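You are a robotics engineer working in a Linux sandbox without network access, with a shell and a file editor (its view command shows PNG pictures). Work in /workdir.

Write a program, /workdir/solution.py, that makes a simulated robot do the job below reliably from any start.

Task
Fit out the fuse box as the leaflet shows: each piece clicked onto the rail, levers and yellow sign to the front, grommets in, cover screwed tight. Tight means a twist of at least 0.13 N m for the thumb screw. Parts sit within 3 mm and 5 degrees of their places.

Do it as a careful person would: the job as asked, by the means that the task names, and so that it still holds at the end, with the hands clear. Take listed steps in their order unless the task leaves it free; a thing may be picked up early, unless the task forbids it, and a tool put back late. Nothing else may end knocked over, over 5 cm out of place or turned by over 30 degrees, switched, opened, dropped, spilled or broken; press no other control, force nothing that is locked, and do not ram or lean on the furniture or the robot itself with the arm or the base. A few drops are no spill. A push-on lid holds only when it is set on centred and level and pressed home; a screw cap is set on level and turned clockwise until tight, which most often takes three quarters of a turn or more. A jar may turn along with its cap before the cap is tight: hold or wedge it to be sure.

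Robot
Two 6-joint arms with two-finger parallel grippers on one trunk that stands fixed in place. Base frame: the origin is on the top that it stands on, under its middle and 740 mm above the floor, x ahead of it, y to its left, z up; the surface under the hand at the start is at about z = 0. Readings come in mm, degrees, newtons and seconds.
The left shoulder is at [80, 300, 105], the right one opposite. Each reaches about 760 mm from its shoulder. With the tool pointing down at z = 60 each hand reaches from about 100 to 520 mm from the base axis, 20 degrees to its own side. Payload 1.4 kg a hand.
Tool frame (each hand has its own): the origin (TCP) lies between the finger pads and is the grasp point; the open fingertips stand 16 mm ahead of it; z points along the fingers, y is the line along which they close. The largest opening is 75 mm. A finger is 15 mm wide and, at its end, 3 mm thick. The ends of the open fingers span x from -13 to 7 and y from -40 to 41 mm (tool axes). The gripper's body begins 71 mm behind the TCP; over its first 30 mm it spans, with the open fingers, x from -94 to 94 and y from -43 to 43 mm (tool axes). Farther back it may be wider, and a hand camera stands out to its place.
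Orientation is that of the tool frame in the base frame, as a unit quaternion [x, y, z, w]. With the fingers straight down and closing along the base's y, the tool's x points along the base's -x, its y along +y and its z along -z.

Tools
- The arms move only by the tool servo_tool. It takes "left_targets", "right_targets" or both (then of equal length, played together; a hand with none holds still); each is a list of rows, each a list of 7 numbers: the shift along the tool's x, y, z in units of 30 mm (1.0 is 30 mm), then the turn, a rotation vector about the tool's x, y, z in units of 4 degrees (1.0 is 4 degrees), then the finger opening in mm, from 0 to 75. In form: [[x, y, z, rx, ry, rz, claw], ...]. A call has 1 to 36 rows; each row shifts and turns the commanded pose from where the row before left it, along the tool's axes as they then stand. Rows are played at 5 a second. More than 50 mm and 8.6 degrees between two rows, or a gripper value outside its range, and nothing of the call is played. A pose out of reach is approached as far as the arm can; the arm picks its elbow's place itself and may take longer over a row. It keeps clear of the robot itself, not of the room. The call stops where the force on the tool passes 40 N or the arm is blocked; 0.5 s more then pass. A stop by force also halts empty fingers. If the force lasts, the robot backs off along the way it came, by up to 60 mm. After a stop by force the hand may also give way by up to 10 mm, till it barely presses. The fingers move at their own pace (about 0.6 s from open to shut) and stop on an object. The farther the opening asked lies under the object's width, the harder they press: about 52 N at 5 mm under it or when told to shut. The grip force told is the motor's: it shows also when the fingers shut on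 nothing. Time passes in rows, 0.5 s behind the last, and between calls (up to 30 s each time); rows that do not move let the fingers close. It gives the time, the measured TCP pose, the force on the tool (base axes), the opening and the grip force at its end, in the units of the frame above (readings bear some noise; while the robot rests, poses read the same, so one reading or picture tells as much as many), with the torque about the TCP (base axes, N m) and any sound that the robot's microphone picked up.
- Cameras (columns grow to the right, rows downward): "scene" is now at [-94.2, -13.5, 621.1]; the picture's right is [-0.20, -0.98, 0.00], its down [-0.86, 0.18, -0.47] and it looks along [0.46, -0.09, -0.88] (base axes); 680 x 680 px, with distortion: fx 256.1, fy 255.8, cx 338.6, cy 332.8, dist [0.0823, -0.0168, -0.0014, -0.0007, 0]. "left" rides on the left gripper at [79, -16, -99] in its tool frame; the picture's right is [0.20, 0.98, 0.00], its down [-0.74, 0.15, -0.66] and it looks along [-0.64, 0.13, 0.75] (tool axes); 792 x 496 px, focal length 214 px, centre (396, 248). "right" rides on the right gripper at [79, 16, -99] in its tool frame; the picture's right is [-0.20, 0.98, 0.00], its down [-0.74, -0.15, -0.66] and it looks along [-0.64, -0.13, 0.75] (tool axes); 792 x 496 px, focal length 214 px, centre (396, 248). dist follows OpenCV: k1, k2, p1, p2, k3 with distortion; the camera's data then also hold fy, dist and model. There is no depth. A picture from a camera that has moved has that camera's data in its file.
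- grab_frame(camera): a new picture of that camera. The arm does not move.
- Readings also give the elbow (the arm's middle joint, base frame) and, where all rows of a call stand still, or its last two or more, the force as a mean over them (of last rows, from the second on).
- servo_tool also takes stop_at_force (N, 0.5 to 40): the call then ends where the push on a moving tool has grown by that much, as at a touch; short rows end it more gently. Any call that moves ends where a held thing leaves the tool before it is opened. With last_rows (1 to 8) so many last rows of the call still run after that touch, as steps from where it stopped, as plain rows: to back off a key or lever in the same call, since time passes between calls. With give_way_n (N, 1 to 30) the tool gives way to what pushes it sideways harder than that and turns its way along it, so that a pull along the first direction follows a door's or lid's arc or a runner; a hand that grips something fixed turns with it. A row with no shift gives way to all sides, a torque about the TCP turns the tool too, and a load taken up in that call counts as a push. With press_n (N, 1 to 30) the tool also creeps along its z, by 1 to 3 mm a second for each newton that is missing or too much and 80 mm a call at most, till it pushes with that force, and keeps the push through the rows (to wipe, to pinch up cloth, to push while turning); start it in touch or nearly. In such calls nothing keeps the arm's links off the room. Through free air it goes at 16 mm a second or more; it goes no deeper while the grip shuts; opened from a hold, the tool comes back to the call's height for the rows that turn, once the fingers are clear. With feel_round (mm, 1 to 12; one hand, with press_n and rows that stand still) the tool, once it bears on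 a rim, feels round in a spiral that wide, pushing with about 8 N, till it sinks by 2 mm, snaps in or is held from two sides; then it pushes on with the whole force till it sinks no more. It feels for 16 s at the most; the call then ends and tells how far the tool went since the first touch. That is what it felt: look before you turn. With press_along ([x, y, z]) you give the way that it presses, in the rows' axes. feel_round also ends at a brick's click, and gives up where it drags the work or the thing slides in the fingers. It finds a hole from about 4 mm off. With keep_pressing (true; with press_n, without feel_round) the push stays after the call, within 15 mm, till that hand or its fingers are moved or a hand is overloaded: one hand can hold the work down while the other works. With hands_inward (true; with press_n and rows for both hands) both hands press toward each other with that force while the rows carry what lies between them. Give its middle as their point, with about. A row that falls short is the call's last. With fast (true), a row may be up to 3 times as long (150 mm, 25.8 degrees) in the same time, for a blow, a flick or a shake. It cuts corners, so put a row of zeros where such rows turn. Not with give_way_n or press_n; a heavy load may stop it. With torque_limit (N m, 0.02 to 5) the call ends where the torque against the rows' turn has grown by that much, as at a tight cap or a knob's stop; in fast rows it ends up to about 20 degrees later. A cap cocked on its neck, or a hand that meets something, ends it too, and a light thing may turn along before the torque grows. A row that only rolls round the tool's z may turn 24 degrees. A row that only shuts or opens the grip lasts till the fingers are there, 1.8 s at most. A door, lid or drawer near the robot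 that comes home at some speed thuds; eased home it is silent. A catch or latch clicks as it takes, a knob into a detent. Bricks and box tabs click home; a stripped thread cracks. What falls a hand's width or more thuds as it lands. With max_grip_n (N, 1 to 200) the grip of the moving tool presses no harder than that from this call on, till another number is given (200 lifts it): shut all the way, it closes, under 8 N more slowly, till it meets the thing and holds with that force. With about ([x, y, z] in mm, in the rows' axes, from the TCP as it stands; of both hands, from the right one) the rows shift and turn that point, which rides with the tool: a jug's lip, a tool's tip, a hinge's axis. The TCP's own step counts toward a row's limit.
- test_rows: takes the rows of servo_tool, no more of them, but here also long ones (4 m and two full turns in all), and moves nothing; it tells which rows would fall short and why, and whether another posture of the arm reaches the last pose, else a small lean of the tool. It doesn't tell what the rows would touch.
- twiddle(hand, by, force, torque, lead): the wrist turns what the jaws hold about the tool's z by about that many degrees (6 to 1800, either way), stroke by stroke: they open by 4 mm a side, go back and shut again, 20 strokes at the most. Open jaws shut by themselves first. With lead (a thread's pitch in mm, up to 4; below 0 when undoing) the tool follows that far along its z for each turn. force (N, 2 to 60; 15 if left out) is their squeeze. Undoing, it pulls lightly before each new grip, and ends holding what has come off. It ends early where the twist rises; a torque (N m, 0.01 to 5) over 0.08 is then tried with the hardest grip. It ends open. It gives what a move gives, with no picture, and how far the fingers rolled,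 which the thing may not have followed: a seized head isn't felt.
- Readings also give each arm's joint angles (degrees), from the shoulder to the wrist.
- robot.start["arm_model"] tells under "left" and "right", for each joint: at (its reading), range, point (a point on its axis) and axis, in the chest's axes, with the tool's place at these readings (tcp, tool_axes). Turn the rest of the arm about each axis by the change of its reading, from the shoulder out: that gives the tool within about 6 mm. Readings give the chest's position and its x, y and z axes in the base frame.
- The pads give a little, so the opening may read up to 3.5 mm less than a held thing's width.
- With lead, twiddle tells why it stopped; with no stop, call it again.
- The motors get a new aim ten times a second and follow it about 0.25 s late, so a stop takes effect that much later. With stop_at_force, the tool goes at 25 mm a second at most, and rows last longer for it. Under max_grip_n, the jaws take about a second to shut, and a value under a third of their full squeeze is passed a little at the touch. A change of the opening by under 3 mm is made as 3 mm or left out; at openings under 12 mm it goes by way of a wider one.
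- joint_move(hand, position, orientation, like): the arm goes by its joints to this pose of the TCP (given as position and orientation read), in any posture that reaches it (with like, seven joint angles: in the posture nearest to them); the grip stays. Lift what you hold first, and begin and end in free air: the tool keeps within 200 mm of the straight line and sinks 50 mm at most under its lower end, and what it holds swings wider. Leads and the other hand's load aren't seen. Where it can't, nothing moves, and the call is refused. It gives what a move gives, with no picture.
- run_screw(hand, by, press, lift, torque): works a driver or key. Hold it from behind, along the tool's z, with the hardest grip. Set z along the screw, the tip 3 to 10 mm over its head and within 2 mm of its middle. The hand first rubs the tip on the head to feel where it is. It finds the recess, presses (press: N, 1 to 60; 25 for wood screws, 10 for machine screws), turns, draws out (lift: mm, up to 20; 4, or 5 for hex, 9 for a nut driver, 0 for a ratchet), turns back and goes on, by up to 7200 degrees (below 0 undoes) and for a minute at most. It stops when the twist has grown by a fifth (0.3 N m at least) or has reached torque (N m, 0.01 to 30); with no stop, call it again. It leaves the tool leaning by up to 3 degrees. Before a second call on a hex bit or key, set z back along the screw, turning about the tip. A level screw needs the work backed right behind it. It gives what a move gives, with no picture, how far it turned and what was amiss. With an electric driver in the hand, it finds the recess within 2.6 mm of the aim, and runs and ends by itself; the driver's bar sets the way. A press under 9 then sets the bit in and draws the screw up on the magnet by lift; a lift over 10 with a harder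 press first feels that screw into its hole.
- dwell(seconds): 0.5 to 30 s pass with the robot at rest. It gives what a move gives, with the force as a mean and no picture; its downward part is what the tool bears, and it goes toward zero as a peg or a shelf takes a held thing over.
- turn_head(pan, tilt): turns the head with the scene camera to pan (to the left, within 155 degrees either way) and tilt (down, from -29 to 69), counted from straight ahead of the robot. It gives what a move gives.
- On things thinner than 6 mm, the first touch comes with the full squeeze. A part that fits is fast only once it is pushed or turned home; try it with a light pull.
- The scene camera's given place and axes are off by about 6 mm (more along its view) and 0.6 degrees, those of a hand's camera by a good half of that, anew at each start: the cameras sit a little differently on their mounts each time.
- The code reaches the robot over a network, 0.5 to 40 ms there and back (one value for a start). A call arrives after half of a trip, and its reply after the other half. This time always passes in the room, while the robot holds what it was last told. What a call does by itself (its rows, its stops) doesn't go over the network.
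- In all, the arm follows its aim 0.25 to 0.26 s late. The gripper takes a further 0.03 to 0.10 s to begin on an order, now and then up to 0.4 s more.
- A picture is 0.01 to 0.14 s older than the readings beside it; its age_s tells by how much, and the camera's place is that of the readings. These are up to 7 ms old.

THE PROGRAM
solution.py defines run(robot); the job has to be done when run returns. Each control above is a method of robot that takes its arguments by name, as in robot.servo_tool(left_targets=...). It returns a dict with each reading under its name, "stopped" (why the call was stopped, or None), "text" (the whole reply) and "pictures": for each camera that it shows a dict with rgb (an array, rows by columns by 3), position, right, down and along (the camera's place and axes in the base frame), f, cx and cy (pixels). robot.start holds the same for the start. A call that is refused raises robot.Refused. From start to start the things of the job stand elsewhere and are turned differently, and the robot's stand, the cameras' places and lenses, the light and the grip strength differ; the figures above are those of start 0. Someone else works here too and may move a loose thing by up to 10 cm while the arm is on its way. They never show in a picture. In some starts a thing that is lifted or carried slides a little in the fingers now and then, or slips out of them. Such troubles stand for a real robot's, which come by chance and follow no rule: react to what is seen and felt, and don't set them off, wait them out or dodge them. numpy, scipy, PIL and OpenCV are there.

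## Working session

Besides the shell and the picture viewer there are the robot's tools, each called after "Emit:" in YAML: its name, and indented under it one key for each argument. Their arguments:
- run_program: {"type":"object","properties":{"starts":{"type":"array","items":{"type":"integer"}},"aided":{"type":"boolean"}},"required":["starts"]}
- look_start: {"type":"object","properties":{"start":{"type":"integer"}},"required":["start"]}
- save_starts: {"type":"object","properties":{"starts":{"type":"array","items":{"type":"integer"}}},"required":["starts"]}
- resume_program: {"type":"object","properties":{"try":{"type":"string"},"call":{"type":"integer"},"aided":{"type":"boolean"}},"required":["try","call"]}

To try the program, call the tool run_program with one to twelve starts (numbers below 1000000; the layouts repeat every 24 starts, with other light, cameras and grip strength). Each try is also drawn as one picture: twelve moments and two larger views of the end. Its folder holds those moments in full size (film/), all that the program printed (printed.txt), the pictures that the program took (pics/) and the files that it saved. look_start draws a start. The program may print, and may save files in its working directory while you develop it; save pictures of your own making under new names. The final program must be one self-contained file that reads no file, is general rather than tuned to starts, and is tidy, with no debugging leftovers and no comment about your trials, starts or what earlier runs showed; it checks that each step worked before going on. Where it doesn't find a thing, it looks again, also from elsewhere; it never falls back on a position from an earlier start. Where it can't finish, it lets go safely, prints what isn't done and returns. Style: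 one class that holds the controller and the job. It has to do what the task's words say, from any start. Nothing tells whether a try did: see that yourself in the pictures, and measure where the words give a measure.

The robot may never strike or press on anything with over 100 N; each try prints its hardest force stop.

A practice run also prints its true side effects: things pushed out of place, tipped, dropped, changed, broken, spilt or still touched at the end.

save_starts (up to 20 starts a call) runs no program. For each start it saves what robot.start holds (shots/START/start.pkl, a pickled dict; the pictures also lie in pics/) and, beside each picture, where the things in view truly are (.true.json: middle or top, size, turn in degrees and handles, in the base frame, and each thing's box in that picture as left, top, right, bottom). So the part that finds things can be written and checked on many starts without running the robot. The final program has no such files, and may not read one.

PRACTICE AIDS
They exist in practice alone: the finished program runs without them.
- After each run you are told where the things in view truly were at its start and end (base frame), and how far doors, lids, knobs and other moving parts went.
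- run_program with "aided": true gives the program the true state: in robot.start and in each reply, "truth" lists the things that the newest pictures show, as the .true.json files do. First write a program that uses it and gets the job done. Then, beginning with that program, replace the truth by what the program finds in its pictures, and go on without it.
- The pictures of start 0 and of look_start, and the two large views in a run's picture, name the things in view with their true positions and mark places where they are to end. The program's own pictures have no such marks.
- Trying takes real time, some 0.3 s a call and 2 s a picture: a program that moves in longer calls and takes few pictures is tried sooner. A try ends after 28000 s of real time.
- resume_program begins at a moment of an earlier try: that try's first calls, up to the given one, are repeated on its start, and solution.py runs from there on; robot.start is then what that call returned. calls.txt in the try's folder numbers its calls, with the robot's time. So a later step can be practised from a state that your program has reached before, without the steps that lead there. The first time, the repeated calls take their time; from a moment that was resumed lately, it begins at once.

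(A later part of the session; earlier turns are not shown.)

Emit:
run_program:
  starts: [2,3,4,5,6,7,10,12,13,20]
  aided: true

```text
start 2: the program ran to its end; ended at 936 s after 500 calls; force stops 0; side effects: none; picture: runs/034_start2/film.png
truly, at the start (base frame, mm): cable grommet middle [331.0, -112.0, 13.0], turned 63.0 degrees; cable grommet middle [280.0, -120.0, 13.0], turned -117.0 degrees; fuse box cover middle [349.0, 54.0, 10.0], turned -3.0 degrees; isolator middle [306.0, 580.0, 18.0], turned 180.0 degrees; trip switch middle [268.0, 853.0, 18.0], turned -97.0 degrees; cooker trip middle [65.0, 717.0, 9.0], turned 69.0 degrees; ring trip middle [60.0, 514.0, 9.0], turned 118.0 degrees; heater trip middle [347.0, 802.0, 9.0], turned 150.0 degrees; shed trip middle [201.0, 675.0, 9.0], turned 154.0 degrees; lighting trip middle [473.0, 777.0, 9.0], turned 104.0 degrees; lighting trip middle [449.0, 663.0, 9.0], turned -131.0 degrees; blanking piece middle [312.0, 669.0, 31.0], turned -115.0 degrees; thumb screw middle [220.0, -63.0, 19.0], turned -90.0 degrees; thumb screw middle [220.0, -117.0, 19.0], turned -90.0 degrees; leaflet middle [490.0, 384.0, 133.0], turned -88.0 degrees
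truly, at the end (base frame, mm): cable grommet middle [358.0, 290.0, 56.0], turned 90.0 degrees; cable grommet middle [358.0, 410.0, 56.0], turned 90.0 degrees; fuse box cover middle [349.0, 54.0, 10.0], turned -3.0 degrees; isolator middle [285.0, 269.0, 55.0], turned -90.0 degrees; trip switch middle [285.0, 305.0, 55.0], turned -90.0 degrees; cooker trip middle [285.0, 332.0, 55.0], turned -90.0 degrees; ring trip middle [285.0, 350.0, 55.0], turned -90.0 degrees; lighting trip middle [473.0, 777.0, 9.0], turned 104.0 degrees; lighting trip middle [449.0, 663.0, 9.0], turned -131.0 degrees; blanking piece middle [312.0, 669.0, 31.0], turned -115.0 degrees; thumb screw middle [220.0, -63.0, 19.0], turned -90.0 degrees; thumb screw middle [220.0, -117.0, 19.0], turned -90.0 degrees; leaflet middle [490.0, 384.0, 133.0], turned -88.0 degrees
 lighting trip held False w 75.1 tool [451.8 779.  166.8]
487 t893   truth [([473.0, 777.0, 9.0], 104.0, 90), ([449.0, 663.0, 9.0], -131.0, 90)]
490 t905 #97 see leaflet True 0.85 moved [ 1.8  0.1  0.1  0.  -0.  -0.4] facing 0.0 TRUE [490.0, 384.0, 133.0] y-88 t0 err [11.1  6.7 -0.5]
490 t905 #97 see green lighting trip True 0.98 moved [-0.3  0.9 -1.4 -0.2  0.3 -0.1] facing 1.3 TRUE [473.0, 777.0, 9.0] y104 t90 err [ 8.2  6.  -0.8]
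490 t905 #97 id [446.5 654.1] 388 -> green lighting trip | gree 0.92/255/0.93/1.0
490 t905 plan green lighting trip left cost inf lean 12 w 45 final 1.5s
490 t905 plan green lighting trip left cost inf lean 12 w 45 final 1.9s
490 t905 plan green lighting trip left cost inf lean 12 w 45 final 2.8s
Trying again: no grasp for the green lighting trip.
490 t905 RECOVER green lighting trip held False w 75.1 tool [401.  692.8 163.9]
491 t905   truth [([473.0, 777.0, 9.0], 104.0, 90), ([449.0, 663.0, 9.0], -131.0, 90)]
494 t916 #99 see leaflet False 0.00 moved [ 0.  0.  0.  0. -0.  0.] facing 0.0 TRUE [490.0, 384.0, 133.0] y-88 t0 err [11.1  6.7 -0.5]
494 t916 #99 id [450.8 759.6] 161 -> green lighting trip | gree 0.95/276/0.91/1.0
494 t916 plan green lighting trip left cost inf lean 12 w 45 final 1.6s
494 t916 plan green lighting trip left cost inf lean 12 w 45 final 1.5s
494 t916 plan green lighting trip left cost inf lean 12 w 45 final 1.5s
Trying again: no grasp for the green lighting trip.
494 t916 RECOVER green lighting trip held False w 75.1 tool [418.3 743.4 232.9]
495 t916   truth [([473.0, 777.0, 9.0], 104.0, 90), ([449.0, 663.0, 9.0], -131.0, 90)]
498 t926 #101 see leaflet True 0.56 moved [ 0.4  0.6  0.   0.  -0.1  0.1] facing 0.0 TRUE [490.0, 384.0, 133.0] y-88 t0 err [11.7  6.4 -0.5]
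498 t926 #101 see green lighting trip True 0.94 moved [-0.1  1.2 -2.  -0.1  0.1  0.3] facing 1.5 TRUE [473.0, 777.0, 9.0] y104 t90 err [ 8.4  5.1 -0.9]
498 t926 #101 id [460.6 644.7] 224 -> green lighting trip | gree 0.95/206/0.88/1.0
498 t926 plan green lighting trip left cost inf lean 12 w 45 final 1.5s
498 t926 plan green lighting trip left cost inf lean 12 w 45 final 1.5s
498 t926 plan green lighting trip left cost inf lean 12 w 45 final 1.5s
Trying again: no grasp for the green lighting trip.
Stopped: no more tries.
Not done: green lighting trip, green lighting trip, blanking piece, cover, thumb screw, thumb screw, tightening a screw, tightening a screw.
498 t926 RECOVER None held False w 75.1 tool [425.5 715.3 175.4]
500 t936 END cpu 196

start 3: the program ran to its end; ended at 1842 s after 1003 calls; force stops 0; side effects: none; picture: runs/034_start3/film.png
truly, at the start (base frame, mm): cable grommet middle [335.0, -82.0, 13.0], turned -92.0 degrees; cable grommet middle [295.0, -104.0, 13.0], turned -104.0 degrees; fuse box cover middle [230.0, 88.0, 10.0], turned -17.0 degrees; isolator middle [224.0, 823.0, 18.0], turned -111.0 degrees; trip switch middle [79.0, 514.0, 18.0], turned 18.0 degrees; cooker trip middle [251.0, 706.0, 9.0], turned 125.0 degrees; ring trip middle [217.0, 591.0, 9.0], turned 57.0 degrees; heater trip middle [134.0, 758.0, 9.0], turned 6.0 degrees; shed trip middle [343.0, 619.0, 9.0], turned -176.0 degrees; lighting trip middle [461.0, 690.0, 9.0], turned -113.0 degrees; lighting trip middle [410.0, 837.0, 9.0], turned -54.0 degrees; blanking piece middle [414.0, 511.0, 9.0], turned -119.0 degrees; thumb screw middle [220.0, -63.0, 19.0], turned -90.0 degrees; thumb screw middle [220.0, -117.0, 19.0], turned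 -90.0 degrees; leaflet middle [579.0, 400.0, 133.0], turned -90.0 degrees
truly, at the end (base frame, mm): cable grommet middle [358.0, 410.0, 56.0], turned 90.0 degrees; fuse box cover middle [286.0, 349.0, 80.0], turned -90.0 degrees; isolator middle [285.0, 269.0, 55.0], turned -90.0 degrees; trip switch middle [285.0, 305.0, 55.0], turned -90.0 degrees; cooker trip middle [285.0, 332.0, 55.0], turned -90.0 degrees; ring trip middle [285.0, 350.0, 55.0], turned -90.0 degrees; heater trip middle [285.0, 368.0, 55.0], turned -90.0 degrees; thumb screw middle [285.0, 218.0, 79.0], turned -172.0 degrees
.5  0.3 10.2 -0.1] lag [ 1.4 -2.4  3.4] F [0.1, -0.6, 0.7] w 17.8
804 t1365 touch [-3.1 -0.1  7.5  0.1 10.3 -0.1] lag [ 0.8 -1.2  0.2] F [-0.6, 0.2, 0.6] w 17.8
805 t1366 hook [ 0.2  0.1  6.2  0.3  9.8 -0.1] lag [ 11.  -11.5  -1.9] F [-1.2, 1.9, 1.1] w 17.8
806 t1367 level [ 4.2  0.6  3.1  0.3 -0.5 -0.3] lag [ 4.5 -4.4  0.6] F [1.8, -1.2, 2.6] w 17.5
815 t1378 down [ 5.4  2.1  3.1  0.6 -1.3 13.1] lag [-3.9  2.1 -3. ] F [-2.6, 0.1, 2.4] w 17.5
817 t1382 turned [  5.4  -2.4   2.9  -0.1  -1.3 -24.6] lag [-0.9  4.3  0.8] F [-1.5, -0.1, -1.4] w 17.5
818 t1383 pull [  4.9  -2.8   3.   -0.3  -1.4 -24.8] lag [ 2.9  5.9 11.8] F [-0.1, -0.9, -7.8] w 17.5
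821 t1387 CHECKPOINT s13 call 821
827 t1400 twists [0, 0, 0, 0, 0]
   [828] STOP stopped in row 3 (left hand): the torque grew by the amount asked; the commanded pose is now the measured one
838 t1410 twists [0.04, 0.04, 0.0, 0.06, 0.07]
843 t1428 twists [0, 0, 0, 0, 0]
848 t1447 twists [0, 0, 0, 0, 0]
853 t1467 twists [0, 0, 0, 0, 0]
859 t1487 twists [0, 0, 0, 0, 0]
865 t1508 twists [0, 0, 0, 0, 0]
   [866] STOP stopped in row 25 (left hand): the torque grew by the amount asked; the commanded pose is now the measured one
875 t1529 twists [0.05, 0.07, 0.04, 0.01, 0.08]
880 t1547 twists [0, 0, 0, 0, 0]
886 t1570 twists [0, 0, 0, 0, 0]
891 t1593 twists [0, 0, 0, 0, 0]
   [892] STOP stopped in row 11 (left hand): the torque grew by the amount asked; the commanded pose is now the measured one
902 t1608 twists [0.17, 0.19, 0.19, 0.28, 0.24]
904 t1610 CHECKPOINT s14 call 904
910 t1618 twists [0, 0, 0, 0, 0]
918 t1641 twists [0, 0, 0, 0, 0]
925 t1665 twists [0, 0, 0, 0, 0]
932 t1686 twists [0, 0, 0, 0, 0]
939 t1708 twists [0, 0, 0, 0, 0]
947 t1732 twists [0, 0, 0, 0, 0]
955 t1753 twists [0, 0, 0, 0, 0]
   [956] STOP stopped in row 7 (left hand): the torque grew by the amount asked; the commanded pose is now the measured one
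964 t1764 twists [0.07, 0.06, 0.05, 0.06, 0.04]
970 t1783 twists [0, 0, 0, 0, 0]
978 t1806 twists [0, 0, 0, 0, 0]
   [979] STOP stopped in row 3 (left hand): the torque grew by the amount asked; the commanded pose is now the measured one
987 t1815 twists [0.01, -0.02, 0.0, 0.06, 0.09]
   [988] STOP stopped in row 25 (left hand): the torque grew by the amount asked; the commanded pose is now the measured one
997 t1833 twists [0.29, 0.16, 0.19, 0.24, 0.23]
999 t1836 CHECKPOINT s15 call 999
The fuse box is fitted out.
999 t1836 RECOVER None held False w 36.4 tool [284.4 230.9  98.6]
1003 t1842 END cpu 266

start 4: the program ran to its end; ended at 470 s after 210 calls; force stops 0; side effects: none; picture: runs/034_start4/film.png
truly, at the start (base frame, mm): cable grommet middle [317.0, -79.0, 13.0], turned -64.0 degrees; cable grommet middle [376.0, -119.0, 13.0], turned -58.0 degrees; fuse box cover middle [236.0, 59.0, 10.0], turned 7.0 degrees; isolator middle [536.0, 690.0, 18.0], turned -35.0 degrees; trip switch middle [0.0, 601.0, 18.0], turned 74.0 degrees; cooker trip middle [348.0, 870.0, 9.0], turned -3.0 degrees; ring trip middle [120.0, 750.0, 9.0], turned -165.0 degrees; heater trip middle [396.0, 550.0, 35.0], turned 74.0 degrees; shed trip middle [248.0, 665.0, 9.0], turned -151.0 degrees; lighting trip middle [385.0, 683.0, 9.0], turned -58.0 degrees; lighting trip middle [422.0, 457.0, 9.0], turned 25.0 degrees; blanking piece middle [236.0, 811.0, 31.0], turned 17.0 degrees; thumb screw middle [220.0, -63.0, 19.0], turned -90.0 degrees; thumb screw middle [220.0, -117.0, 19.0], turned -90.0 degrees; leaflet middle [579.0, 400.0, 133.0], turned -90.0 degrees
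truly, at the end (base frame, mm): cable grommet middle [358.0, 290.0, 56.0], turned -90.0 degrees; fuse box cover middle [236.0, 59.0, 10.0], turned 7.0 degrees; isolator middle [536.0, 690.0, 18.0], turned -35.0 degrees; trip switch middle [0.0, 601.0, 18.0], turned 74.0 degrees; cooker trip middle [348.0, 870.0, 9.0], turned -3.0 degrees; ring trip middle [120.0, 750.0, 9.0], turned -165.0 degrees; heater trip middle [396.0, 550.0, 35.0], turned 74.0 degrees; shed trip middle [248.0, 665.0, 9.0], turned -151.0 degrees; lighting trip middle [385.0, 683.0, 9.0], turned -58.0 degrees; lighting trip middle [422.0, 457.0, 9.0], turned 25.0 degrees; blanking piece middle [236.0, 811.0, 31.0], turned 17.0 degrees; thumb screw middle [220.0, -63.0, 19.0], turned -90.0 degrees; thumb screw middle [220.0, -117.0, 19.0], turned -90.0 degrees
[ 0.1 -1.5 -0.1 -0.2  0.1 -0.3] facing 28.0 TRUE [396.0, 550.0, 35.0] y74 t0 err [ 7.9  7.  -0.6]
200 t432 #57 see green lighting trip True 0.81 moved [-0.3 -1.5  1.4 -0.2  0.   0. ] facing 9.2 TRUE [385.0, 683.0, 9.0] y-58 t90 err [7.9 6.8 0.1]
200 t432 #57 id [568.5 687.5] 181 -> red isolator | red  0.95/295/0.93/1.0
200 t432 #57 id [387.5 857.4] 45 -> orange cooker trip | red  0.56/10/0.83/0.1 oran 0.81/32/0.59/0.3
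200 t432 #57 id [179.1 767.7] 32 -> None | 
200 t432 #57 id [293.9 703. ] 29 -> None | 
200 t432 #57 id [391.8 860.8] 25 -> None | oran 0.82/34/0.58/0.0
200 t432 #57 id [434.9 693.6] 12 -> None | purp 0.88/85/0.01/0.0
200 t432 plan red isolator left cost inf lean 12 w 45 final 2.0s
Trying again: no grasp for the red isolator.
200 t432 RECOVER red isolator held False w 74.9 tool [424.8 594.8 156.9]
201 t432   truth [([536.0, 690.0, 18.0], -35.0, 90)]
204 t451 #59 see leaflet True 0.97 moved [-2.6  0.9  0.1  0.1 -0.3  0.3] facing 0.0 TRUE [579.0, 400.0, 133.0] y-90 t0 err [ 9.8 10.1 -0.4]
204 t451 #59 see orange cooker trip True 0.98 moved [ 0.8 -0.7 -4.6  0.3 -0.2 -0. ] facing 2.6 TRUE [348.0, 870.0, 9.0] y-3 t90 err [ 2.2  7.5 -0. ]
204 t451 #59 id [518.6 680.1] 162 -> red isolator | red  0.98/267/0.95/1.0
204 t451 #59 id [379.7 850.7] 22 -> None | 
204 t451 plan red isolator left cost inf lean 12 w 45 final 1.8s
Trying again: no grasp for the red isolator.
204 t451 RECOVER red isolator held False w 74.9 tool [423.8 706.7 173.8]
205 t451   truth [([536.0, 690.0, 18.0], -35.0, 90)]
208 t460 #61 see leaflet True 0.91 moved [ 2.1 -0.2  0.2 -0.1  0.4  0. ] facing 0.0 TRUE [579.0, 400.0, 133.0] y-90 t0 err [ 9.8  7.2 -0.2]
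208 t460 #61 see blue heater trip True 0.82 moved [-0.3  0.8  0.4  0.   0.1  0.1] facing 36.6 TRUE [396.0, 550.0, 35.0] y74 t0 err [ 7.1  7.  -0.3]
208 t460 #61 see green lighting trip True 0.94 moved [ 0.1  0.5  0.3 -0.1 -0.2 -0.1] facing 4.2 TRUE [422.0, 457.0, 9.0] y25 t90 err [ 7.2  6.9 -0.9]
208 t460 #61 id [503.7 675.2] 67 -> red isolator | red  0.98/272/0.94/1.0
208 t460 plan red isolator left cost inf lean 12 w 45 final 1.9s
Trying again: no grasp for the red isolator.
Stopped: no more tries.
Not done: red isolator, yellow trip switch, orange cooker trip, purple ring trip, blue heater trip, black shed trip, green lighting trip, green lighting trip, blanking piece, cover, thumb screw, thumb screw, tightening a screw, tightening a screw.
208 t460 RECOVER None held False w 74.9 tool [426.9 608.5 149.3]
210 t470 END cpu 167

start 5: the program ran to its end; ended at 188 s after 63 calls; force stops 0; side effects: none; picture: runs/034_start5/film.png
truly, at the start (base frame, mm): cable grommet middle [199.0, -675.0, 13.0], turned -82.0 degrees; cable grommet middle [325.0, -784.0, 13.0], turned -21.0 degrees; fuse box cover middle [386.0, -635.0, 10.0], turned 3.0 degrees; isolator middle [410.0, -367.0, 18.0], turned -177.0 degrees; trip switch middle [409.0, -265.0, 18.0], turned 0.0 degrees; cooker trip middle [114.0, -154.0, 9.0], turned -136.0 degrees; ring trip middle [439.0, 133.0, 9.0], turned 40.0 degrees; heater trip middle [216.0, 141.0, 9.0], turned 74.0 degrees; shed trip middle [288.0, -83.0, 9.0], turned 124.0 degrees; lighting trip middle [322.0, 170.0, 9.0], turned 170.0 degrees; lighting trip middle [119.0, 9.0, 9.0], turned -80.0 degrees; blanking piece middle [435.0, -40.0, 9.0], turned 113.0 degrees; thumb screw middle [220.0, -763.0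, 19.0], turned -90.0 degrees; thumb screw middle [220.0, -817.0, 19.0], turned -90.0 degrees; leaflet middle [568.0, -314.0, 133.0], turned -92.0 degrees
truly, at the end (base frame, mm): cable grommet middle [199.0, -675.0, 13.0], turned -82.0 degrees; cable grommet middle [325.0, -784.0, 13.0], turned -21.0 degrees; fuse box cover middle [386.0, -635.0, 10.0], turned 3.0 degrees; isolator middle [410.0, -367.0, 18.0], turned -177.0 degrees; cooker trip middle [114.0, -154.0, 9.0], turned -136.0 degrees; ring trip middle [439.0, 133.0, 9.0], turned 40.0 degrees; heater trip middle [216.0, 141.0, 9.0], turned 74.0 degrees; shed trip middle [288.0, -83.0, 9.0], turned 124.0 degrees; lighting trip middle [322.0, 170.0, 9.0], turned 170.0 degrees; lighting trip middle [119.0, 9.0, 9.0], turned -80.0 degrees; blanking piece middle [435.0, -40.0, 9.0], turned 113.0 degrees; thumb screw middle [220.0, -763.0, 19.0], turned -90.0 degrees; thumb screw middle [220.0, -817.0, 19.0], turned -90.0 degrees
0.4 -2.1  0.8  0.   0.1  0.2] facing 0.0 TRUE [435.0, -40.0, 9.0] y113 t90 err [-1.3  0.9 -0.3]
57 t158 #25 see green lighting trip True 0.98 moved [ 0.6  0.3 -2.5 -0.4  0.2 -0.1] facing 9.6 TRUE [322.0, 170.0, 9.0] y170 t90 err [-0.2  0.9 -0.5]
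57 t158 #25 see black shed trip True 0.92 moved [ 0.7 -2.1  1.2  0.  -0.   0.1] facing 10.7 TRUE [288.0, -83.0, 9.0] y124 t90 err [-1.7  1.8  1.3]
57 t158 #25 see orange cooker trip True 0.93 moved [-0.2  0.8  1.  -0.1  0.1 -0.2] facing 0.7 TRUE [114.0, -154.0, 9.0] y-136 t90 err [-2.   2.6 -0.1]
57 t158 #25 id [-58.5  68.5] 61 -> None | thum 0.54/23/-0.02/0.7
57 t158 #25 id [166.1  23.5] 18 -> None | gree 0.45/54/0.18/0.0
59 t168 #26 see leaflet False 0.00 moved [ 0. -0. -0. -0. -0. -0.] facing 0.0 
59 t168 #26 see green lighting trip True 0.89 moved [-0.   0.5 -0.3  0.4 -0.1  0.1] facing 34.9 TRUE [119.0, 9.0, 9.0] y-80 t90 err [-1.7  2.7 -0.1]
59 t168 #26 see green lighting trip True 0.96 moved [ 0.2  1.7  1.5  0.5 -0.1 -0.1] facing 12.0 TRUE [322.0, 170.0, 9.0] y170 t90 err [-1.4  2.5 -0.3]
59 t168 #26 see blue heater trip True 0.98 moved [ 0.4 -1.4 -0.1  0.2 -0.   0.1] facing 1.3 TRUE [216.0, 141.0, 9.0] y74 t90 err [-1.3  2.9 -0.3]
59 t168 #26 see purple ring trip True 0.97 moved [ 0.5 -0.4  2.6 -0.2  0.3  0.1] facing 0.8 TRUE [439.0, 133.0, 9.0] y40 t90 err [-0.9  3.  -0.6]
59 t168 #26 id [169.5  19.5] 26 -> None | 
59 t168 #26 id [-51.5  87.1] 20 -> None | 
59 t168 #26 id [256.7 111.5] 15 -> None | blue 0.62/13/0.92/0.0 thum 0.46/18/0.74/0.0
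61 t179 #27 see leaflet False 0.00 moved [ 0. -0. -0. -0. -0. -0.] facing 0.0 
61 t179 #27 see green lighting trip True 0.97 moved [ 0.  -0.1  1.2 -0.1  0.3  0.2] facing 36.4 TRUE [119.0, 9.0, 9.0] y-80 t90 err [-1.4  1.5  0.1]
61 t179 #27 see blue heater trip True 0.96 moved [ 0.4  0.8 -1.5 -0.1  0.  -0.3] facing 2.0 TRUE [216.0, 141.0, 9.0] y74 t90 err [-0.9  1.2  0.2]
61 t179 #27 see orange cooker trip True 0.94 moved [ 0.1 -1.7  0.8  0.2  0.1  0.3] facing 2.5 TRUE [114.0, -154.0, 9.0] y-136 t90 err [-1.4  0.7  0.1]
61 t179 #27 id [ -4.5 -82.7] 35 -> None | cabl 0.52/40/0.82/0.1
Stopped: no free way for the arm.
Not done: cable grommet, cable grommet, red isolator, yellow trip switch, orange cooker trip, purple ring trip, blue heater trip, black shed trip, green lighting trip, green lighting trip, blanking piece, cover, thumb screw, thumb screw, tightening a screw, tightening a screw.
61 t179 RECOVER None held False w 74.3 tool [119.6 133.  172.6]
63 t188 END cpu 81

start 6: the program ran to its end; ended at 197 s after 70 calls; force stops 0; side effects: none; picture: runs/034_start6/film.png
truly, at the start (base frame, mm): cable grommet middle [295.0, -101.0, 13.0], turned -75.0 degrees; cable grommet middle [396.0, -80.0, 13.0], turned -121.0 degrees; fuse box cover middle [374.0, 72.0, 10.0], turned 3.0 degrees; isolator middle [201.0, 654.0, 18.0], turned -9.0 degrees; trip switch middle [410.0, 650.0, 18.0], turned -103.0 degrees; cooker trip middle [542.0, 718.0, 9.0], turned -60.0 degrees; ring trip middle [298.0, 592.0, 9.0], turned -1.0 degrees; heater trip middle [179.0, 872.0, 9.0], turned 142.0 degrees; shed trip middle [45.0, 676.0, 9.0], turned 58.0 degrees; lighting trip middle [72.0, 490.0, 9.0], turned 96.0 degrees; lighting trip middle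 [425.0, 516.0, 9.0], turned -7.0 degrees; blanking piece middle [350.0, 828.0, 9.0], turned -86.0 degrees; thumb screw middle [220.0, -63.0, 19.0], turned -90.0 degrees; thumb screw middle [220.0, -117.0, 19.0], turned -90.0 degrees; leaflet middle [579.0, 415.0, 133.0], turned -90.0 degrees
truly, at the end (base frame, mm): cable grommet middle [295.0, -101.0, 13.0], turned -75.0 degrees; cable grommet middle [396.0, -80.0, 13.0], turned -121.0 degrees; fuse box cover middle [374.0, 72.0, 10.0], turned 3.0 degrees; isolator middle [201.0, 654.0, 18.0], turned -9.0 degrees; trip switch middle [410.0, 650.0, 18.0], turned -103.0 degrees; cooker trip middle [542.0, 718.0, 9.0], turned -60.0 degrees; heater trip middle [179.0, 872.0, 9.0], turned 142.0 degrees; shed trip middle [45.0, 676.0, 9.0], turned 58.0 degrees; lighting trip middle [72.0, 490.0, 9.0], turned 96.0 degrees; lighting trip middle [425.0, 516.0, 9.0], turned -7.0 degrees; blanking piece middle [350.0, 828.0, 9.0], turned -86.0 degrees; thumb screw middle [220.0, -63.0, 19.0], turned -90.0 degrees; thumb screw middle [220.0, -117.0, 19.0], turned -90.0 degrees
#28 see cable grommet True 0.63 moved [-1.3 -2.2  0.9 -0.1 -0.1  0.2] facing 0.0 TRUE [295.0, -101.0, 13.0] y-75 t0 err [ 1.5  3.4 -0.2]
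62 t175 #28 see cable grommet True 0.67 moved [ 1.4  0.9 -0.8 -0.3  0.  -0.3] facing 0.0 TRUE [396.0, -80.0, 13.0] y-121 t0 err [ 4.   3.6 -1.4]
64 t180 #29 see leaflet True 0.73 moved [-3.9 -1.1  0.8 -0.1 -0.2  0.5] facing 0.0 
64 t180 #29 see thumb screw True 0.76 moved [-1.3  2.3  0.8 -0.   0.  -0.4] facing 0.0 TRUE [220.0, -63.0, 19.0] y-90 t0 err [2.7 4.9 0. ]
64 t180 #29 see thumb screw True 0.65 moved [-0.2  2.1  0.3  0.1  0.  -0.5] facing 0.0 TRUE [220.0, -117.0, 19.0] y-90 t0 err [ 3.4  4.3 -0.1]
64 t180 #29 see cable grommet True 0.60 moved [ 1.3 -4.  -0.1 -0.2  0.1  0.4] facing 0.0 TRUE [295.0, -101.0, 13.0] y-75 t0 err [ 4.9  5.7 -0.4]
64 t180 #29 see cable grommet True 0.60 moved [ 3.4 -1.6  1.2  0.3  0.1  0. ] facing 0.0 TRUE [396.0, -80.0, 13.0] y-121 t0 err [ 7.2  5.7 -0.1]
66 t184 #30 see leaflet True 0.78 moved [-1.3  0.4 -1.3  0.1  0.1 -0.2] facing 0.0 
66 t184 #30 see thumb screw True 0.57 moved [-1.8 -0.3 -0.3 -0.1  0.   0.3] facing 0.0 TRUE [220.0, -63.0, 19.0] y-90 t0 err [ 2.3  6.7 -0.3]
66 t184 #30 see thumb screw True 0.66 moved [-2.3 -0.7  0.4 -0.   0.1  0.7] facing 0.0 TRUE [220.0, -117.0, 19.0] y-90 t0 err [2.7 6.6 0.2]
66 t184 #30 see cable grommet True 0.64 moved [ 2.2  0.4 -0.3  0.1  0.1 -0.2] facing 0.0 TRUE [295.0, -101.0, 13.0] y-75 t0 err [ 4.   7.7 -0.7]
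66 t184 #30 see cable grommet True 0.64 moved [ 1.9  2.7 -0.6 -0.1  0.  -0.5] facing 0.0 TRUE [396.0, -80.0, 13.0] y-121 t0 err [ 5.8  8.7 -0.7]
68 t189 #31 see leaflet True 0.64 moved [ 2.4  1.3  1.8 -0.   0.  -0.1] facing 0.0 
68 t189 #31 see thumb screw True 0.74 moved [ 1.1 -0.2  0.7  0.2  0.   0. ] facing 0.0 TRUE [220.0, -63.0, 19.0] y-90 t0 err [2.1 5.6 0.4]
68 t189 #31 see thumb screw True 0.77 moved [ 1.5 -0.2  0.1  0.1 -0.  -0. ] facing 0.0 TRUE [220.0, -117.0, 19.0] y-90 t0 err [2.5 5.1 0.3]
68 t189 #31 see cable grommet True 0.68 moved [-3.3 -1.4  0.2  0.2 -0.1  0.2] facing 0.0 TRUE [295.0, -101.0, 13.0] y-75 t0 err [ 6.3  4.9 -0.5]
Stopped: no free way for the arm.
Not done: cable grommet, cable grommet, red isolator, yellow trip switch, orange cooker trip, purple ring trip, blue heater trip, black shed trip, green lighting trip, green lighting trip, blanking piece, cover, thumb screw, thumb screw, tightening a screw, tightening a screw.
68 t189 RECOVER None held False w 75.1 tool [ 207.7 -110.8  147.2]
70 t197 END cpu 69

start 7: the program ran to its end; ended at 1633 s after 878 calls; force stops 0; side effects: none; picture: runs/034_start7/film.png
truly, at the start (base frame, mm): cable grommet middle [432.0, -84.0, 13.0], turned -72.0 degrees; cable grommet middle [303.0, -111.0, 13.0], turned -70.0 degrees; fuse box cover middle [378.0, 64.0, 10.0], turned 2.0 degrees; isolator middle [13.0, 487.0, 18.0], turned 2.0 degrees; trip switch middle [407.0, 459.0, 18.0], turned -170.0 degrees; cooker trip middle [127.0, 462.0, 9.0], turned 142.0 degrees; ring trip middle [59.0, 666.0, 9.0], turned 103.0 degrees; heater trip middle [205.0, 664.0, 9.0], turned -19.0 degrees; shed trip middle [331.0, 588.0, 9.0], turned -22.0 degrees; lighting trip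 middle [164.0, 888.0, 9.0], turned 43.0 degrees; lighting trip middle [395.0, 842.0, 9.0], turned -54.0 degrees; blanking piece middle [506.0, 688.0, 9.0], turned -47.0 degrees; thumb screw middle [220.0, -63.0, 19.0], turned -90.0 degrees; thumb screw middle [220.0, -117.0, 19.0], turned -90.0 degrees; leaflet middle [585.0, 392.0, 133.0], turned -89.0 degrees
truly, at the end (base frame, mm): cable grommet middle [358.0, 290.0, 56.0], turned -90.0 degrees; fuse box cover middle [284.0, 349.0, 80.0], turned -90.0 degrees; isolator middle [285.0, 269.0, 55.0], turned -90.0 degrees; trip switch middle [285.0, 305.0, 55.0], turned -90.0 degrees; cooker trip middle [285.0, 332.0, 55.0], turned -90.0 degrees; thumb screw middle [285.0, 218.0, 79.0], turned -11.0 degrees
lan thumb screw left cost 5.7 lean 0 w 18.6 final 0.1s
689 t1147 #109 see thumb screw True 0.64 moved [-2.3  3.5 -0.3 -0.   0.   0.2] facing 0.0 TRUE [220.0, -117.0, 19.0] y-90 t0 err [ 6.3  0.5 -0.8]
699 t1160 #110 grip 0.47 n30 [-1.2 -0.   1.7 -0.   1.3  0. ] w 17.8
705 t1166 over [-0.5  2.7 15.  -0.   9.9  0.6] lag [-2.6  0.2  2.5] F [-0.5, -0.3, 0.6] w 17.8
706 t1168 touch [-0.1  2.6  9.3 -0.1 10.   0.4] lag [-3.4  0.5 -1.8] F [-0.7, 0.2, 3.7] w 17.8
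707 t1169 hook [0.7 2.2 9.5 0.  9.9 0.2] lag [  4.8 -12.4  -5.5] F [-3.2, 2.4, 3.2] w 17.6
708 t1170 level [0.3 2.8 8.9 0.2 0.4 0.5] lag [ 1.  -7.8 -5.6] F [-0.2, -1.1, 7.2] w 17.6
717 t1181 down [ 1.  -2.3  4.9 -1.3 -0.4 15.4] lag [-0.1 -0.2 -5.2] F [-1.4, 0.1, 4.4] w 17.8
719 t1185 turned [ -1.2  -2.8   2.2  -1.8   0.  -24.2] lag [ 0.9 -0.9  1. ] F [-0.9, 0.4, 1.2] w 17.8
720 t1186 pull [ -0.4  -3.    1.9  -1.8  -0.2 -24.3] lag [ 6.   1.2 12.4] F [0.4, -1.4, -4.6] w 17.8
723 t1190 CHECKPOINT s13 call 723
728 t1203 twists [0, 0, 0, 0, 0]
733 t1226 twists [0, 0, 0, 0, 0]
738 t1246 twists [0, 0, 0, 0, 0]
743 t1267 twists [0, 0, 0, 0, 0]
749 t1288 twists [0, 0, 0, 0, 0]
754 t1309 twists [0, 0, 0, 0, 0]
760 t1330 twists [0, 0, 0, 0, 0]
765 t1350 twists [0, 0, 0, 0, 0]
771 t1369 twists [0, 0, 0, 0, 0]
777 t1389 twists [0, 0, 0, 0, 0]
   [778] STOP stopped in row 5 (left hand): the torque grew by the amount asked; the commanded pose is now the measured one
787 t1400 twists [0.14, 0.17, 0.21, 0.23, 0.16]
   [788] STOP stopped in row 3 (left hand): the torque grew by the amount asked; the commanded pose is now the measured one
797 t1410 twists [0.24, 0.24, 0.25, 0.29, 0.21]
799 t1413 CHECKPOINT s14 call 799
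805 t1421 twists [0, 0, 0, 0, 0]
809 t1440 twists [0, 0, 0, 0, 0]
814 t1458 twists [0, 0, 0, 0, 0]
819 t1476 twists [0, 0, 0, 0, 0]
824 t1495 twists [0, 0, 0, 0, 0]
829 t1516 twists [0, 0, 0, 0, 0]
834 t1536 twists [0, 0, 0, 0, 0]
840 t1557 twists [0, 0, 0, 0, 0]
846 t1580 twists [0, 0, 0, 0, 0]
852 t1604 twists [0, 0, 0, 0, 0]
   [853] STOP stopped in row 3 (left hand): the torque grew by the amount asked; the commanded pose is now the measured one
862 t1613 twists [0.1, 0.19, 0.1, 0.14, 0.14]
   [863] STOP stopped in row 4 (left hand): the torque grew by the amount asked; the commanded pose is now the measured one
872 t1625 twists [0.2, 0.28, 0.17, 0.26, 0.34]
874 t1627 CHECKPOINT s15 call 874
The fuse box is fitted out.
874 t1627 RECOVER None held False w 35.6 tool [284.9 213.9  97.4]
878 t1633 END cpu 171

start 10: the program ran to its end; ended at 202 s after 61 calls; force stops 0; side effects: none; picture: runs/034_start10/film.png
truly, at the start (base frame, mm): cable grommet middle [257.0, -163.0, 13.0], turned -82.0 degrees; cable grommet middle [362.0, -165.0, 13.0], turned -85.0 degrees; fuse box cover middle [294.0, 3.0, 10.0], turned -5.0 degrees; isolator middle [329.0, 535.0, 18.0], turned -132.0 degrees; trip switch middle [454.0, 637.0, 18.0], turned 111.0 degrees; cooker trip middle [190.0, 607.0, 9.0], turned -65.0 degrees; ring trip middle [23.0, 548.0, 9.0], turned -19.0 degrees; heater trip middle [358.0, 770.0, 9.0], turned 39.0 degrees; shed trip middle [28.0, 688.0, 9.0], turned 128.0 degrees; lighting trip middle [390.0, 349.0, 9.0], turned -52.0 degrees; lighting trip middle [181.0, 521.0, 9.0], turned 62.0 degrees; blanking piece middle [133.0, 814.0, 9.0], turned 3.0 degrees; thumb screw middle [170.0, -113.0, 19.0], turned -90.0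 degrees; thumb screw middle [170.0, -167.0, 19.0], turned -90.0 degrees; leaflet middle [529.0, 350.0, 133.0], turned -90.0 degrees
truly, at the end (base frame, mm): cable grommet middle [257.0, -163.0, 13.0], turned -82.0 degrees; cable grommet middle [362.0, -165.0, 13.0], turned -85.0 degrees; fuse box cover middle [294.0, 3.0, 10.0], turned -5.0 degrees; trip switch middle [454.0, 637.0, 18.0], turned 111.0 degrees; cooker trip middle [190.0, 607.0, 9.0], turned -65.0 degrees; ring trip middle [23.0, 548.0, 9.0], turned -19.0 degrees; heater trip middle [358.0, 770.0, 9.0], turned 39.0 degrees; shed trip middle [28.0, 688.0, 9.0], turned 128.0 degrees; lighting trip middle [390.0, 349.0, 9.0], turned -52.0 degrees; lighting trip middle [181.0, 521.0, 9.0], turned 62.0 degrees; blanking piece middle [133.0, 814.0, 9.0], turned 3.0 degrees; thumb screw middle [170.0, -113.0, 19.0], turned -90.0 degrees; thumb screw middle [170.0, -167.0, 19.0], turned -90.0 degrees; leaflet middle [529.0, 350.0, 133.0], turned -90.0 degrees
let False 0.00 moved [ 0.  0.  0. -0.  0. -0.] facing 0.0 TRUE [529.0, 350.0, 133.0] y-90 t0 err [-21.4   1.6  -0.2]
49 t150 #22 see orange cooker trip True 0.76 moved [-0.5 -0.1  2.1 -0.2  0.1 -0.4] facing 5.3 TRUE [190.0, 607.0, 9.0] y-65 t90 err [ 1.5 -0.6 -0.3]
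49 t150 #22 see blue heater trip True 0.88 moved [-1.7  3.  -0.6 -0.1 -0.6 -0.1] facing 0.2 TRUE [358.0, 770.0, 9.0] y39 t90 err [-0.4 -2.  -1.1]
49 t150 #22 see blanking piece True 0.95 moved [ 0.9 -2.5  1.8  0.3  0.2 -0.2] facing 0.0 TRUE [133.0, 814.0, 9.0] y3 t90 err [ 1.2 -3.2 -0.5]
49 t150 #22 id [ 46.4 544.4] 265 -> purple ring trip | purp 0.75/199/0.82/1.0
49 t150 #22 id [207.5 520.5] 251 -> green lighting trip | gree 0.94/177/0.85/1.0
49 t150 #22 id [437.7 658.8] 178 -> yellow trip switch | yell 0.99/159/0.89/1.0 oran 0.58/95/0.81/0.8
51 t161 #23 see leaflet True 0.58 moved [ 1.4 -0.4 -0.4  0.   0.1 -1.1] facing 0.0 
51 t161 #23 see thumb screw True 0.86 moved [ 1.   1.8 -0.1 -0.   0.  -0.5] facing 0.0 TRUE [170.0, -167.0, 19.0] y-90 t0 err [ 1.2  2.4 -0.4]
51 t161 #23 see thumb screw True 0.96 moved [ 0.   2.  -0.  -0.   0.  -0.2] facing 0.0 TRUE [170.0, -113.0, 19.0] y-90 t0 err [ 0.8  1.4 -0.4]
51 t161 #23 id [ 363.  -169.2] 120 -> None | cabl 0.44/102/0.82/1.0
51 t161 #23 id [ 256.7 -165.1] 83 -> None | cabl 0.43/93/0.74/1.0
51 t161 #23 id [ 194.7 -136.6] 14 -> None | 
53 t170 #24 see leaflet False 0.22 moved [ 0.  0.  0. -0.  0. -0.] facing 0.0 
56 t180 #25 see leaflet False 0.46 moved [ 0.  0.  0. -0.  0. -0.] facing 0.0 TRUE [529.0, 350.0, 133.0] y-90 t0 err [-21.8  -0.2  -0.6]
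56 t180 #25 see yellow trip switch True 0.95 moved [-0.2  1.7  1.8  0.4  0.2  0. ] facing 7.0 TRUE [454.0, 637.0, 18.0] y111 t90 err [-0.5  0.9 -1.9]
56 t180 #25 id [610.8 566.4] 13 -> None | 
59 t192 #26 see leaflet False 0.00 moved [ 0.  0.  0. -0.  0. -0.] facing 0.0 
59 t192 #26 see thumb screw True 0.96 moved [-1.4 -0.2  0.3 -0.  -0.   0.1] facing 0.0 TRUE [170.0, -113.0, 19.0] y-90 t0 err [ 1.  -0.  -0.1]
59 t192 #26 id [-18.8  81.6] 34 -> None | 
59 t192 #26 id [ 125.7 -384.9] 19 -> None | cabl 0.61/31/0.57/0.4
Stopped: no free way for the arm.
Not done: cable grommet, cable grommet, red isolator, yellow trip switch, orange cooker trip, purple ring trip, blue heater trip, black shed trip, green lighting trip, green lighting trip, blanking piece, cover, thumb screw, thumb screw, tightening a screw, tightening a screw.
59 t192 RECOVER None held False w 75.1 tool [101.4 -92.  146.2]
61 t202 END cpu 89

start 12: the program ran to its end; ended at 1721 s after 703 calls; force stops 0; side effects: none; picture: runs/034_start12/film.png
truly, at the start (base frame, mm): cable grommet middle [130.0, -120.0, 13.0], turned -104.0 degrees; cable grommet middle [339.0, -100.0, 13.0], turned -131.0 degrees; fuse box cover middle [356.0, 42.0, 10.0], turned 2.0 degrees; isolator middle [55.0, 502.0, 18.0], turned 175.0 degrees; trip switch middle [410.0, 787.0, 18.0], turned -132.0 degrees; cooker trip middle [52.0, 717.0, 9.0], turned 119.0 degrees; ring trip middle [193.0, 644.0, 9.0], turned 79.0 degrees; heater trip middle [250.0, 552.0, 9.0], turned -172.0 degrees; shed trip middle [171.0, 803.0, 35.0], turned -143.0 degrees; lighting trip middle [369.0, 433.0, 9.0], turned -13.0 degrees; lighting trip middle [388.0, 666.0, 9.0], turned 165.0 degrees; blanking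 piece middle [367.0, 556.0, 9.0], turned -3.0 degrees; thumb screw middle [194.0, -117.0, 10.0], turned 78.0 degrees; thumb screw middle [170.0, -167.0, 19.0], turned -90.0 degrees; leaflet middle [529.0, 350.0, 133.0], turned -90.0 degrees
truly, at the end (base frame, mm): cable grommet middle [308.0, 240.0, 56.0], turned -90.0 degrees; cable grommet middle [308.0, 360.0, 56.0], turned 90.0 degrees; fuse box cover middle [356.0, 42.0, 10.0], turned 2.0 degrees; isolator middle [235.0, 219.0, 55.0], turned -90.0 degrees; trip switch middle [235.0, 255.0, 55.0], turned -90.0 degrees; cooker trip middle [235.0, 282.0, 55.0], turned -90.0 degrees; ring trip middle [235.0, 300.0, 55.0], turned -90.0 degrees; heater trip middle [235.0, 318.0, 55.0], turned -90.0 degrees; shed trip middle [235.0, 336.0, 55.0], turned -90.0 degrees; lighting trip middle [259.0, 531.0, 18.0], turned 177.0 degrees; lighting trip middle [235.0, 354.0, 55.0], turned -90.0 degrees; blanking piece middle [315.0, 532.0, 9.0], turned -175.0 degrees; thumb screw middle [194.0, -117.0, 10.0], turned 78.0 degrees; thumb screw middle [170.0, -167.0, 19.0], turned -90.0 degrees; leaflet middle [529.0, 350.0, 133.0], turned -90.0 degrees
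219.2 556.3  53.6]
690 t1673   truth [([259.0, 531.0, 18.0], 177.0, 105), ([235.0, 354.0, 55.0], -90.0, 0)]
693 t1678 #179 see leaflet True 0.84 moved [-2.5 -3.8 -0.2 -0.4  0.3 -2. ] facing 0.0 TRUE [529.0, 350.0, 133.0] y-90 t0 err [ 3.3 -2.9 -0.7]
693 t1678 #179 see blanking piece True 0.73 moved [ 0.6 -0.6  0.3 -0.3  0.   0.1] facing 0.0 TRUE [315.0, 532.0, 9.0] y-175 t90 err [ 6.5 -3.7 -0.3]
693 t1678 #179 id [241.  518.1] 121 -> None | 
693 t1678 #179 id [265.8 573.2] 56 -> None | 
693 t1678 #179 id [278.9 508.1] 47 -> None | 
693 t1678 #179 id [358.  515.9] 13 -> None | purp 0.75/72/0.10/0.4 thum 0.41/10/0.64/0.2
695 t1690 #180 see leaflet True 0.79 moved [ 3.1  3.3  0.4 -0.3 -0.3  2.2] facing 0.0 TRUE [529.0, 350.0, 133.0] y-90 t0 err [ 7.1 -5.4 -0.4]
695 t1690 #180 see blanking piece True 0.55 moved [ 0.4 -0.9 -0.  -0.2  0.1  0.1] facing 0.0 TRUE [315.0, 532.0, 9.0] y-175 t90 err [ 6.4 -4.6 -0.7]
695 t1690 #180 id [245.  515.3] 232 -> None | 
695 t1690 #180 id [270.8 563.7] 47 -> None | 
695 t1690 #180 id [275.5 479.8] 32 -> None | blan 0.69/73/0.63/0.0 thum 0.45/17/0.58/1.0
697 t1701 #181 see leaflet False 0.00 moved [ 0.  0. -0. -0. -0. -0.] facing 0.0 TRUE [529.0, 350.0, 133.0] y-90 t0 err [ 7.1 -5.4 -0.4]
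697 t1701 #181 see blanking piece True 0.73 moved [ 0.2  0.  -0.5  0.  -0.3 -0.2] facing 0.0 TRUE [315.0, 532.0, 9.0] y-175 t90 err [ 5.9 -4.5 -0.8]
697 t1701 #181 id [254.5 492.5] 194 -> None | 
697 t1701 #181 id [253.8 553.7] 119 -> None | 
697 t1701 #181 id [280.5 518.5] 20 -> None | purp 0.73/137/0.73/0.0
699 t1710 #182 see leaflet True 0.78 moved [-0.4  2.4 -0.1  0.7  0.1  0.6] facing 0.0 TRUE [529.0, 350.0, 133.0] y-90 t0 err [ 7.8 -5.2 -0.5]
699 t1710 #182 see blanking piece True 0.77 moved [-0.5 -0.9 -0.7 -0.3  0.3  0.2] facing 0.0 TRUE [315.0, 532.0, 9.0] y-175 t90 err [ 5.2 -5.2 -0.5]
699 t1710 #182 id [248.6 542.1] 180 -> green lighting trip | red  0.54/75/0.80/1.0 gree 0.63/92/0.83/1.0
699 t1710 plan green lighting trip left cost 16.5 lean -56 w 45 [247.4 544.5   0. ] ypr[-167.1    0.     0. ] 1.5s
701 t1716 #183 see green lighting trip False 0.47 moved [ 0.  0.  0. -0.  0. -0.] facing 1.1 TRUE [259.0, 531.0, 18.0] y177 t105 err [ 3.1 -4.6 -9.3]
Trying again: the green lighting trip is not where it was.
Stopped: no more tries.
Not done: green lighting trip, blanking piece, cover, thumb screw, thumb screw, tightening a screw, tightening a screw.
701 t1716 RECOVER None held False w 65.0 tool [219.  551.9  53.7]
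703 t1721 END cpu 554

start 13: the program ran to its end; ended at 1238 s after 690 calls; force stops 4, the hardest at 45 N; side effects: none; picture: runs/034_start13/film.png
truly, at the start (base frame, mm): cable grommet middle [301.0, -96.0, 13.0], turned 1.0 degrees; cable grommet middle [356.0, -81.0, 13.0], turned 98.0 degrees; fuse box cover middle [315.0, 91.0, 10.0], turned 2.0 degrees; isolator middle [409.0, 600.0, 18.0], turned -147.0 degrees; trip switch middle [410.0, 839.0, 18.0], turned 174.0 degrees; cooker trip middle [102.0, 747.0, 9.0], turned -50.0 degrees; ring trip middle [305.0, 635.0, 9.0], turned 150.0 degrees; heater trip middle [294.0, 745.0, 9.0], turned -94.0 degrees; shed trip middle [24.0, 549.0, 9.0], turned -20.0 degrees; lighting trip middle [156.0, 576.0, 9.0], turned 175.0 degrees; lighting trip middle [434.0, 468.0, 9.0], turned -174.0 degrees; blanking piece middle [206.0, 874.0, 9.0], turned 21.0 degrees; thumb screw middle [220.0, -63.0, 19.0], turned -90.0 degrees; thumb screw middle [190.0, -102.0, 10.0], turned 58.0 degrees; leaflet middle [579.0, 400.0, 133.0], turned -90.0 degrees
truly, at the end (base frame, mm): fuse box cover middle [285.0, 351.0, 80.0], turned -90.0 degrees; isolator middle [285.0, 269.0, 55.0], turned -90.0 degrees; trip switch middle [285.0, 305.0, 55.0], turned -90.0 degrees; cooker trip middle [285.0, 332.0, 55.0], turned -90.0 degrees; ring trip middle [285.0, 350.0, 55.0], turned -90.0 degrees; thumb screw middle [190.0, -102.0, 10.0], turned 58.0 degrees
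id [-77.4 162. ] 59 -> None | cabl 0.40/52/-0.25/0.6
674 t1194 #116 id [241.7 -82.5] 42 -> None | 
674 t1194 #116 id [-77.7  88.4] 38 -> None | thum 0.48/28/0.30/0.3
674 t1194 plan thumb screw left cost inf lean 0 w 18.6 final 0.9s
Trying again: no grasp for the thumb screw.
674 t1194 RECOVER thumb screw held False w 72.4 tool [186.  -47.1 166.2]
675 t1194   truth [([285.0, 482.0, 83.0], -9.0, 0), ([190.0, -102.0, 10.0], 58.0, 91)]
678 t1205 #118 see leaflet False 0.00 moved [ 0.  0. -0.  0.  0.  0.] facing 0.0 
678 t1205 #118 see screw holder True 0.90 moved [-1.1  0.8 -0.1  0.  -0.2 -0.4] facing 0.0 
678 t1205   stand 0.06/3/0.28
678 t1205 #118 id [187.2 -99.8] 69 -> thumb screw | thum 0.65/42/0.62/1.0
678 t1205   stand 0.06/3/0.28
678 t1205 #118 id [-64.7 -70.2] 34 -> None | purp 0.60/20/-0.18/0.8 cabl 0.62/65/0.78/0.7
678 t1205   stand 0.06/3/0.28
678 t1205 plan thumb screw left cost inf lean 0 w 18.6 final 0.5s
Trying again: no grasp for the thumb screw.
678 t1205 RECOVER thumb screw held False w 72.4 tool [144.7 -48.5 155.9]
679 t1205   truth [([285.0, 482.0, 83.0], -9.0, 0), ([190.0, -102.0, 10.0], 58.0, 91)]
682 t1213 #120 see leaflet False 0.00 moved [ 0.  0. -0.  0.  0.  0.] facing 0.0 
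682 t1213 #120 see screw holder True 0.76 moved [ 0.6 -0.1 -0.9  0.   0.   0.4] facing 0.0 
682 t1213 #120 id [243.7 -78. ] 50 -> None | 
682 t1213 #120 id [185.3 -98.9] 42 -> None | 
684 t1219 #121 see leaflet False 0.00 moved [ 0.  0. -0.  0.  0.  0.] facing 0.0 
684 t1219 #121 see screw holder True 0.85 moved [ 0.3 -0.2  0.7 -0.2 -0.1 -0.3] facing 0.0 
684 t1219 #121 id [187.3 -98. ] 81 -> thumb screw | thum 0.71/50/0.63/1.0
684 t1219 plan thumb screw left cost inf lean 0 w 18.6 final 0.5s
Trying again: no grasp for the thumb screw.
684 t1219 RECOVER thumb screw held False w 72.4 tool [189.3 -72.9 178. ]
685 t1219   truth [([285.0, 482.0, 83.0], -9.0, 0), ([190.0, -102.0, 10.0], 58.0, 91)]
688 t1227 #123 see leaflet False 0.00 moved [ 0.  0. -0.  0.  0.  0.] facing 0.0 
688 t1227 #123 see screw holder True 0.76 moved [ 1.4  2.2  0.7  0.4 -0.1  0.1] facing 0.0 
688 t1227 #123 id [239.2 -80.5] 71 -> None | 
688 t1227 #123 id [184.2 -97.8] 71 -> thumb screw | thum 0.52/37/0.56/1.0
688 t1227 plan thumb screw left cost inf lean 0 w 18.6 final 0.6s
Trying again: no grasp for the thumb screw.
Stopped: no more tries.
Not done: thumb screw, tightening a screw, tightening a screw.
688 t1227 RECOVER None held False w 72.4 tool [ 213.5 -105.   175.7]
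690 t1238 END cpu 224

start 20: the program ran to its end; ended at 1163 s after 653 calls; force stops 1, the hardest at 41 N; side effects: none; picture: runs/034_start20/film.png
truly, at the start (base frame, mm): cable grommet middle [259.0, -66.0, 13.0], turned -73.0 degrees; cable grommet middle [460.0, -74.0, 13.0], turned -55.0 degrees; fuse box cover middle [372.0, 87.0, 10.0], turned -2.0 degrees; isolator middle [417.0, 662.0, 18.0], turned 58.0 degrees; trip switch middle [397.0, 559.0, 18.0], turned 79.0 degrees; cooker trip middle [280.0, 601.0, 9.0], turned 68.0 degrees; ring trip middle [55.0, 636.0, 9.0], turned 56.0 degrees; heater trip middle [231.0, 723.0, 9.0], turned 70.0 degrees; shed trip middle [412.0, 457.0, 9.0], turned 9.0 degrees; lighting trip middle [440.0, 827.0, 9.0], turned 32.0 degrees; lighting trip middle [158.0, 828.0, 9.0], turned 155.0 degrees; blanking piece middle [329.0, 837.0, 9.0], turned 7.0 degrees; thumb screw middle [92.0, 92.0, 10.0], turned -138.0 degrees; thumb screw middle [176.0, -115.0, 10.0], turned 150.0 degrees; leaflet middle [584.0, 394.0, 133.0], turned -89.0 degrees
truly, at the end (base frame, mm): cable grommet middle [358.0, 290.0, 56.0], turned -90.0 degrees; fuse box cover middle [372.0, 87.0, 10.0], turned -2.0 degrees; isolator middle [285.0, 269.0, 55.0], turned -90.0 degrees; trip switch middle [285.0, 305.0, 55.0], turned -90.0 degrees; lighting trip middle [440.0, 827.0, 9.0], turned 32.0 degrees; blanking piece middle [329.0, 837.0, 9.0], turned 7.0 degrees; thumb screw middle [92.0, 92.0, 10.0], turned -138.0 degrees; thumb screw middle [176.0, -115.0, 10.0], turned 150.0 degrees
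 lean 12 w 45 final 1.9s
Trying again: no grasp for the green lighting trip.
639 t1119 RECOVER green lighting trip held False w 75.1 tool [288.4 801.1 205.2]
640 t1119   truth [([440.0, 827.0, 9.0], 32.0, 90)]
643 t1130 #119 see leaflet False 0.00 moved [ 0.  0.  0. -0.  0. -0.] facing 0.0 TRUE [584.0, 394.0, 133.0] y-89 t0 err [-5.3 -1.6 -3. ]
643 t1130 #119 see blanking piece True 0.97 moved [ 1.3  0.2 -0.4  0.  -0.1  0.2] facing 0.0 TRUE [329.0, 837.0, 9.0] y7 t90 err [-4.6  1.1 -0.1]
643 t1130 #119 id [440.4 792.2] 148 -> green lighting trip | gree 0.96/216/0.86/1.0
643 t1130 #119 id [365.2 825.9] 19 -> None | purp 0.58/25/0.19/0.2
643 t1130 plan green lighting trip left cost inf lean 12 w 45 final 1.9s
Trying again: no grasp for the green lighting trip.
643 t1130 RECOVER green lighting trip held False w 75.1 tool [359.2 700.8 150.4]
644 t1130   truth [([440.0, 827.0, 9.0], 32.0, 90)]
647 t1141 #121 see leaflet False 0.00 moved [ 0.  0.  0. -0.  0. -0.] facing 0.0 TRUE [584.0, 394.0, 133.0] y-89 t0 err [-5.3 -1.6 -3. ]
647 t1141 #121 see blanking piece True 0.96 moved [-0.6  0.5  0.6 -0.2  0.1 -0.2] facing 0.0 TRUE [329.0, 837.0, 9.0] y7 t90 err [-3.9  0.6 -0.7]
647 t1141 #121 id [439.3 789.7] 122 -> green lighting trip | gree 0.97/205/0.89/1.0
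647 t1141 #121 id [671.6 756.2] 27 -> None | 
647 t1141 #121 id [362.6 821.7] 23 -> None | purp 0.59/22/0.41/0.3
647 t1141 #121 id [671.7 811.8] 12 -> None | 
647 t1141 plan green lighting trip left cost inf lean 12 w 45 final 1.8s
Trying again: no grasp for the green lighting trip.
647 t1141 RECOVER green lighting trip held False w 75.1 tool [398.3 721.4 179.3]
648 t1141   truth [([440.0, 827.0, 9.0], 32.0, 90)]
651 t1154 #123 see leaflet False 0.00 moved [ 0.  0.  0. -0.  0. -0.] facing 0.0 TRUE [584.0, 394.0, 133.0] y-89 t0 err [-5.3 -1.6 -3. ]
651 t1154 #123 see blanking piece True 0.98 moved [ 0.5 -1.2 -1.7  0.4  0.   0. ] facing 0.0 TRUE [329.0, 837.0, 9.0] y7 t90 err [-5.8  1.8 -0.1]
651 t1154 #123 id [457.3 826.2] 148 -> green lighting trip | red  0.50/130/0.76/1.0 gree 0.95/229/0.91/1.0
651 t1154 #123 id [362.1 830.6] 28 -> None | purp 0.78/38/0.35/0.1
651 t1154 plan green lighting trip left cost inf lean 12 w 45 final 1.8s
Trying again: no grasp for the green lighting trip.
Stopped: no more tries.
Not done: green lighting trip, blanking piece, cover, thumb screw, thumb screw, tightening a screw, tightening a screw.
651 t1154 RECOVER None held False w 75.1 tool [376.1 763.6 238.4]
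653 t1163 END cpu 271
```

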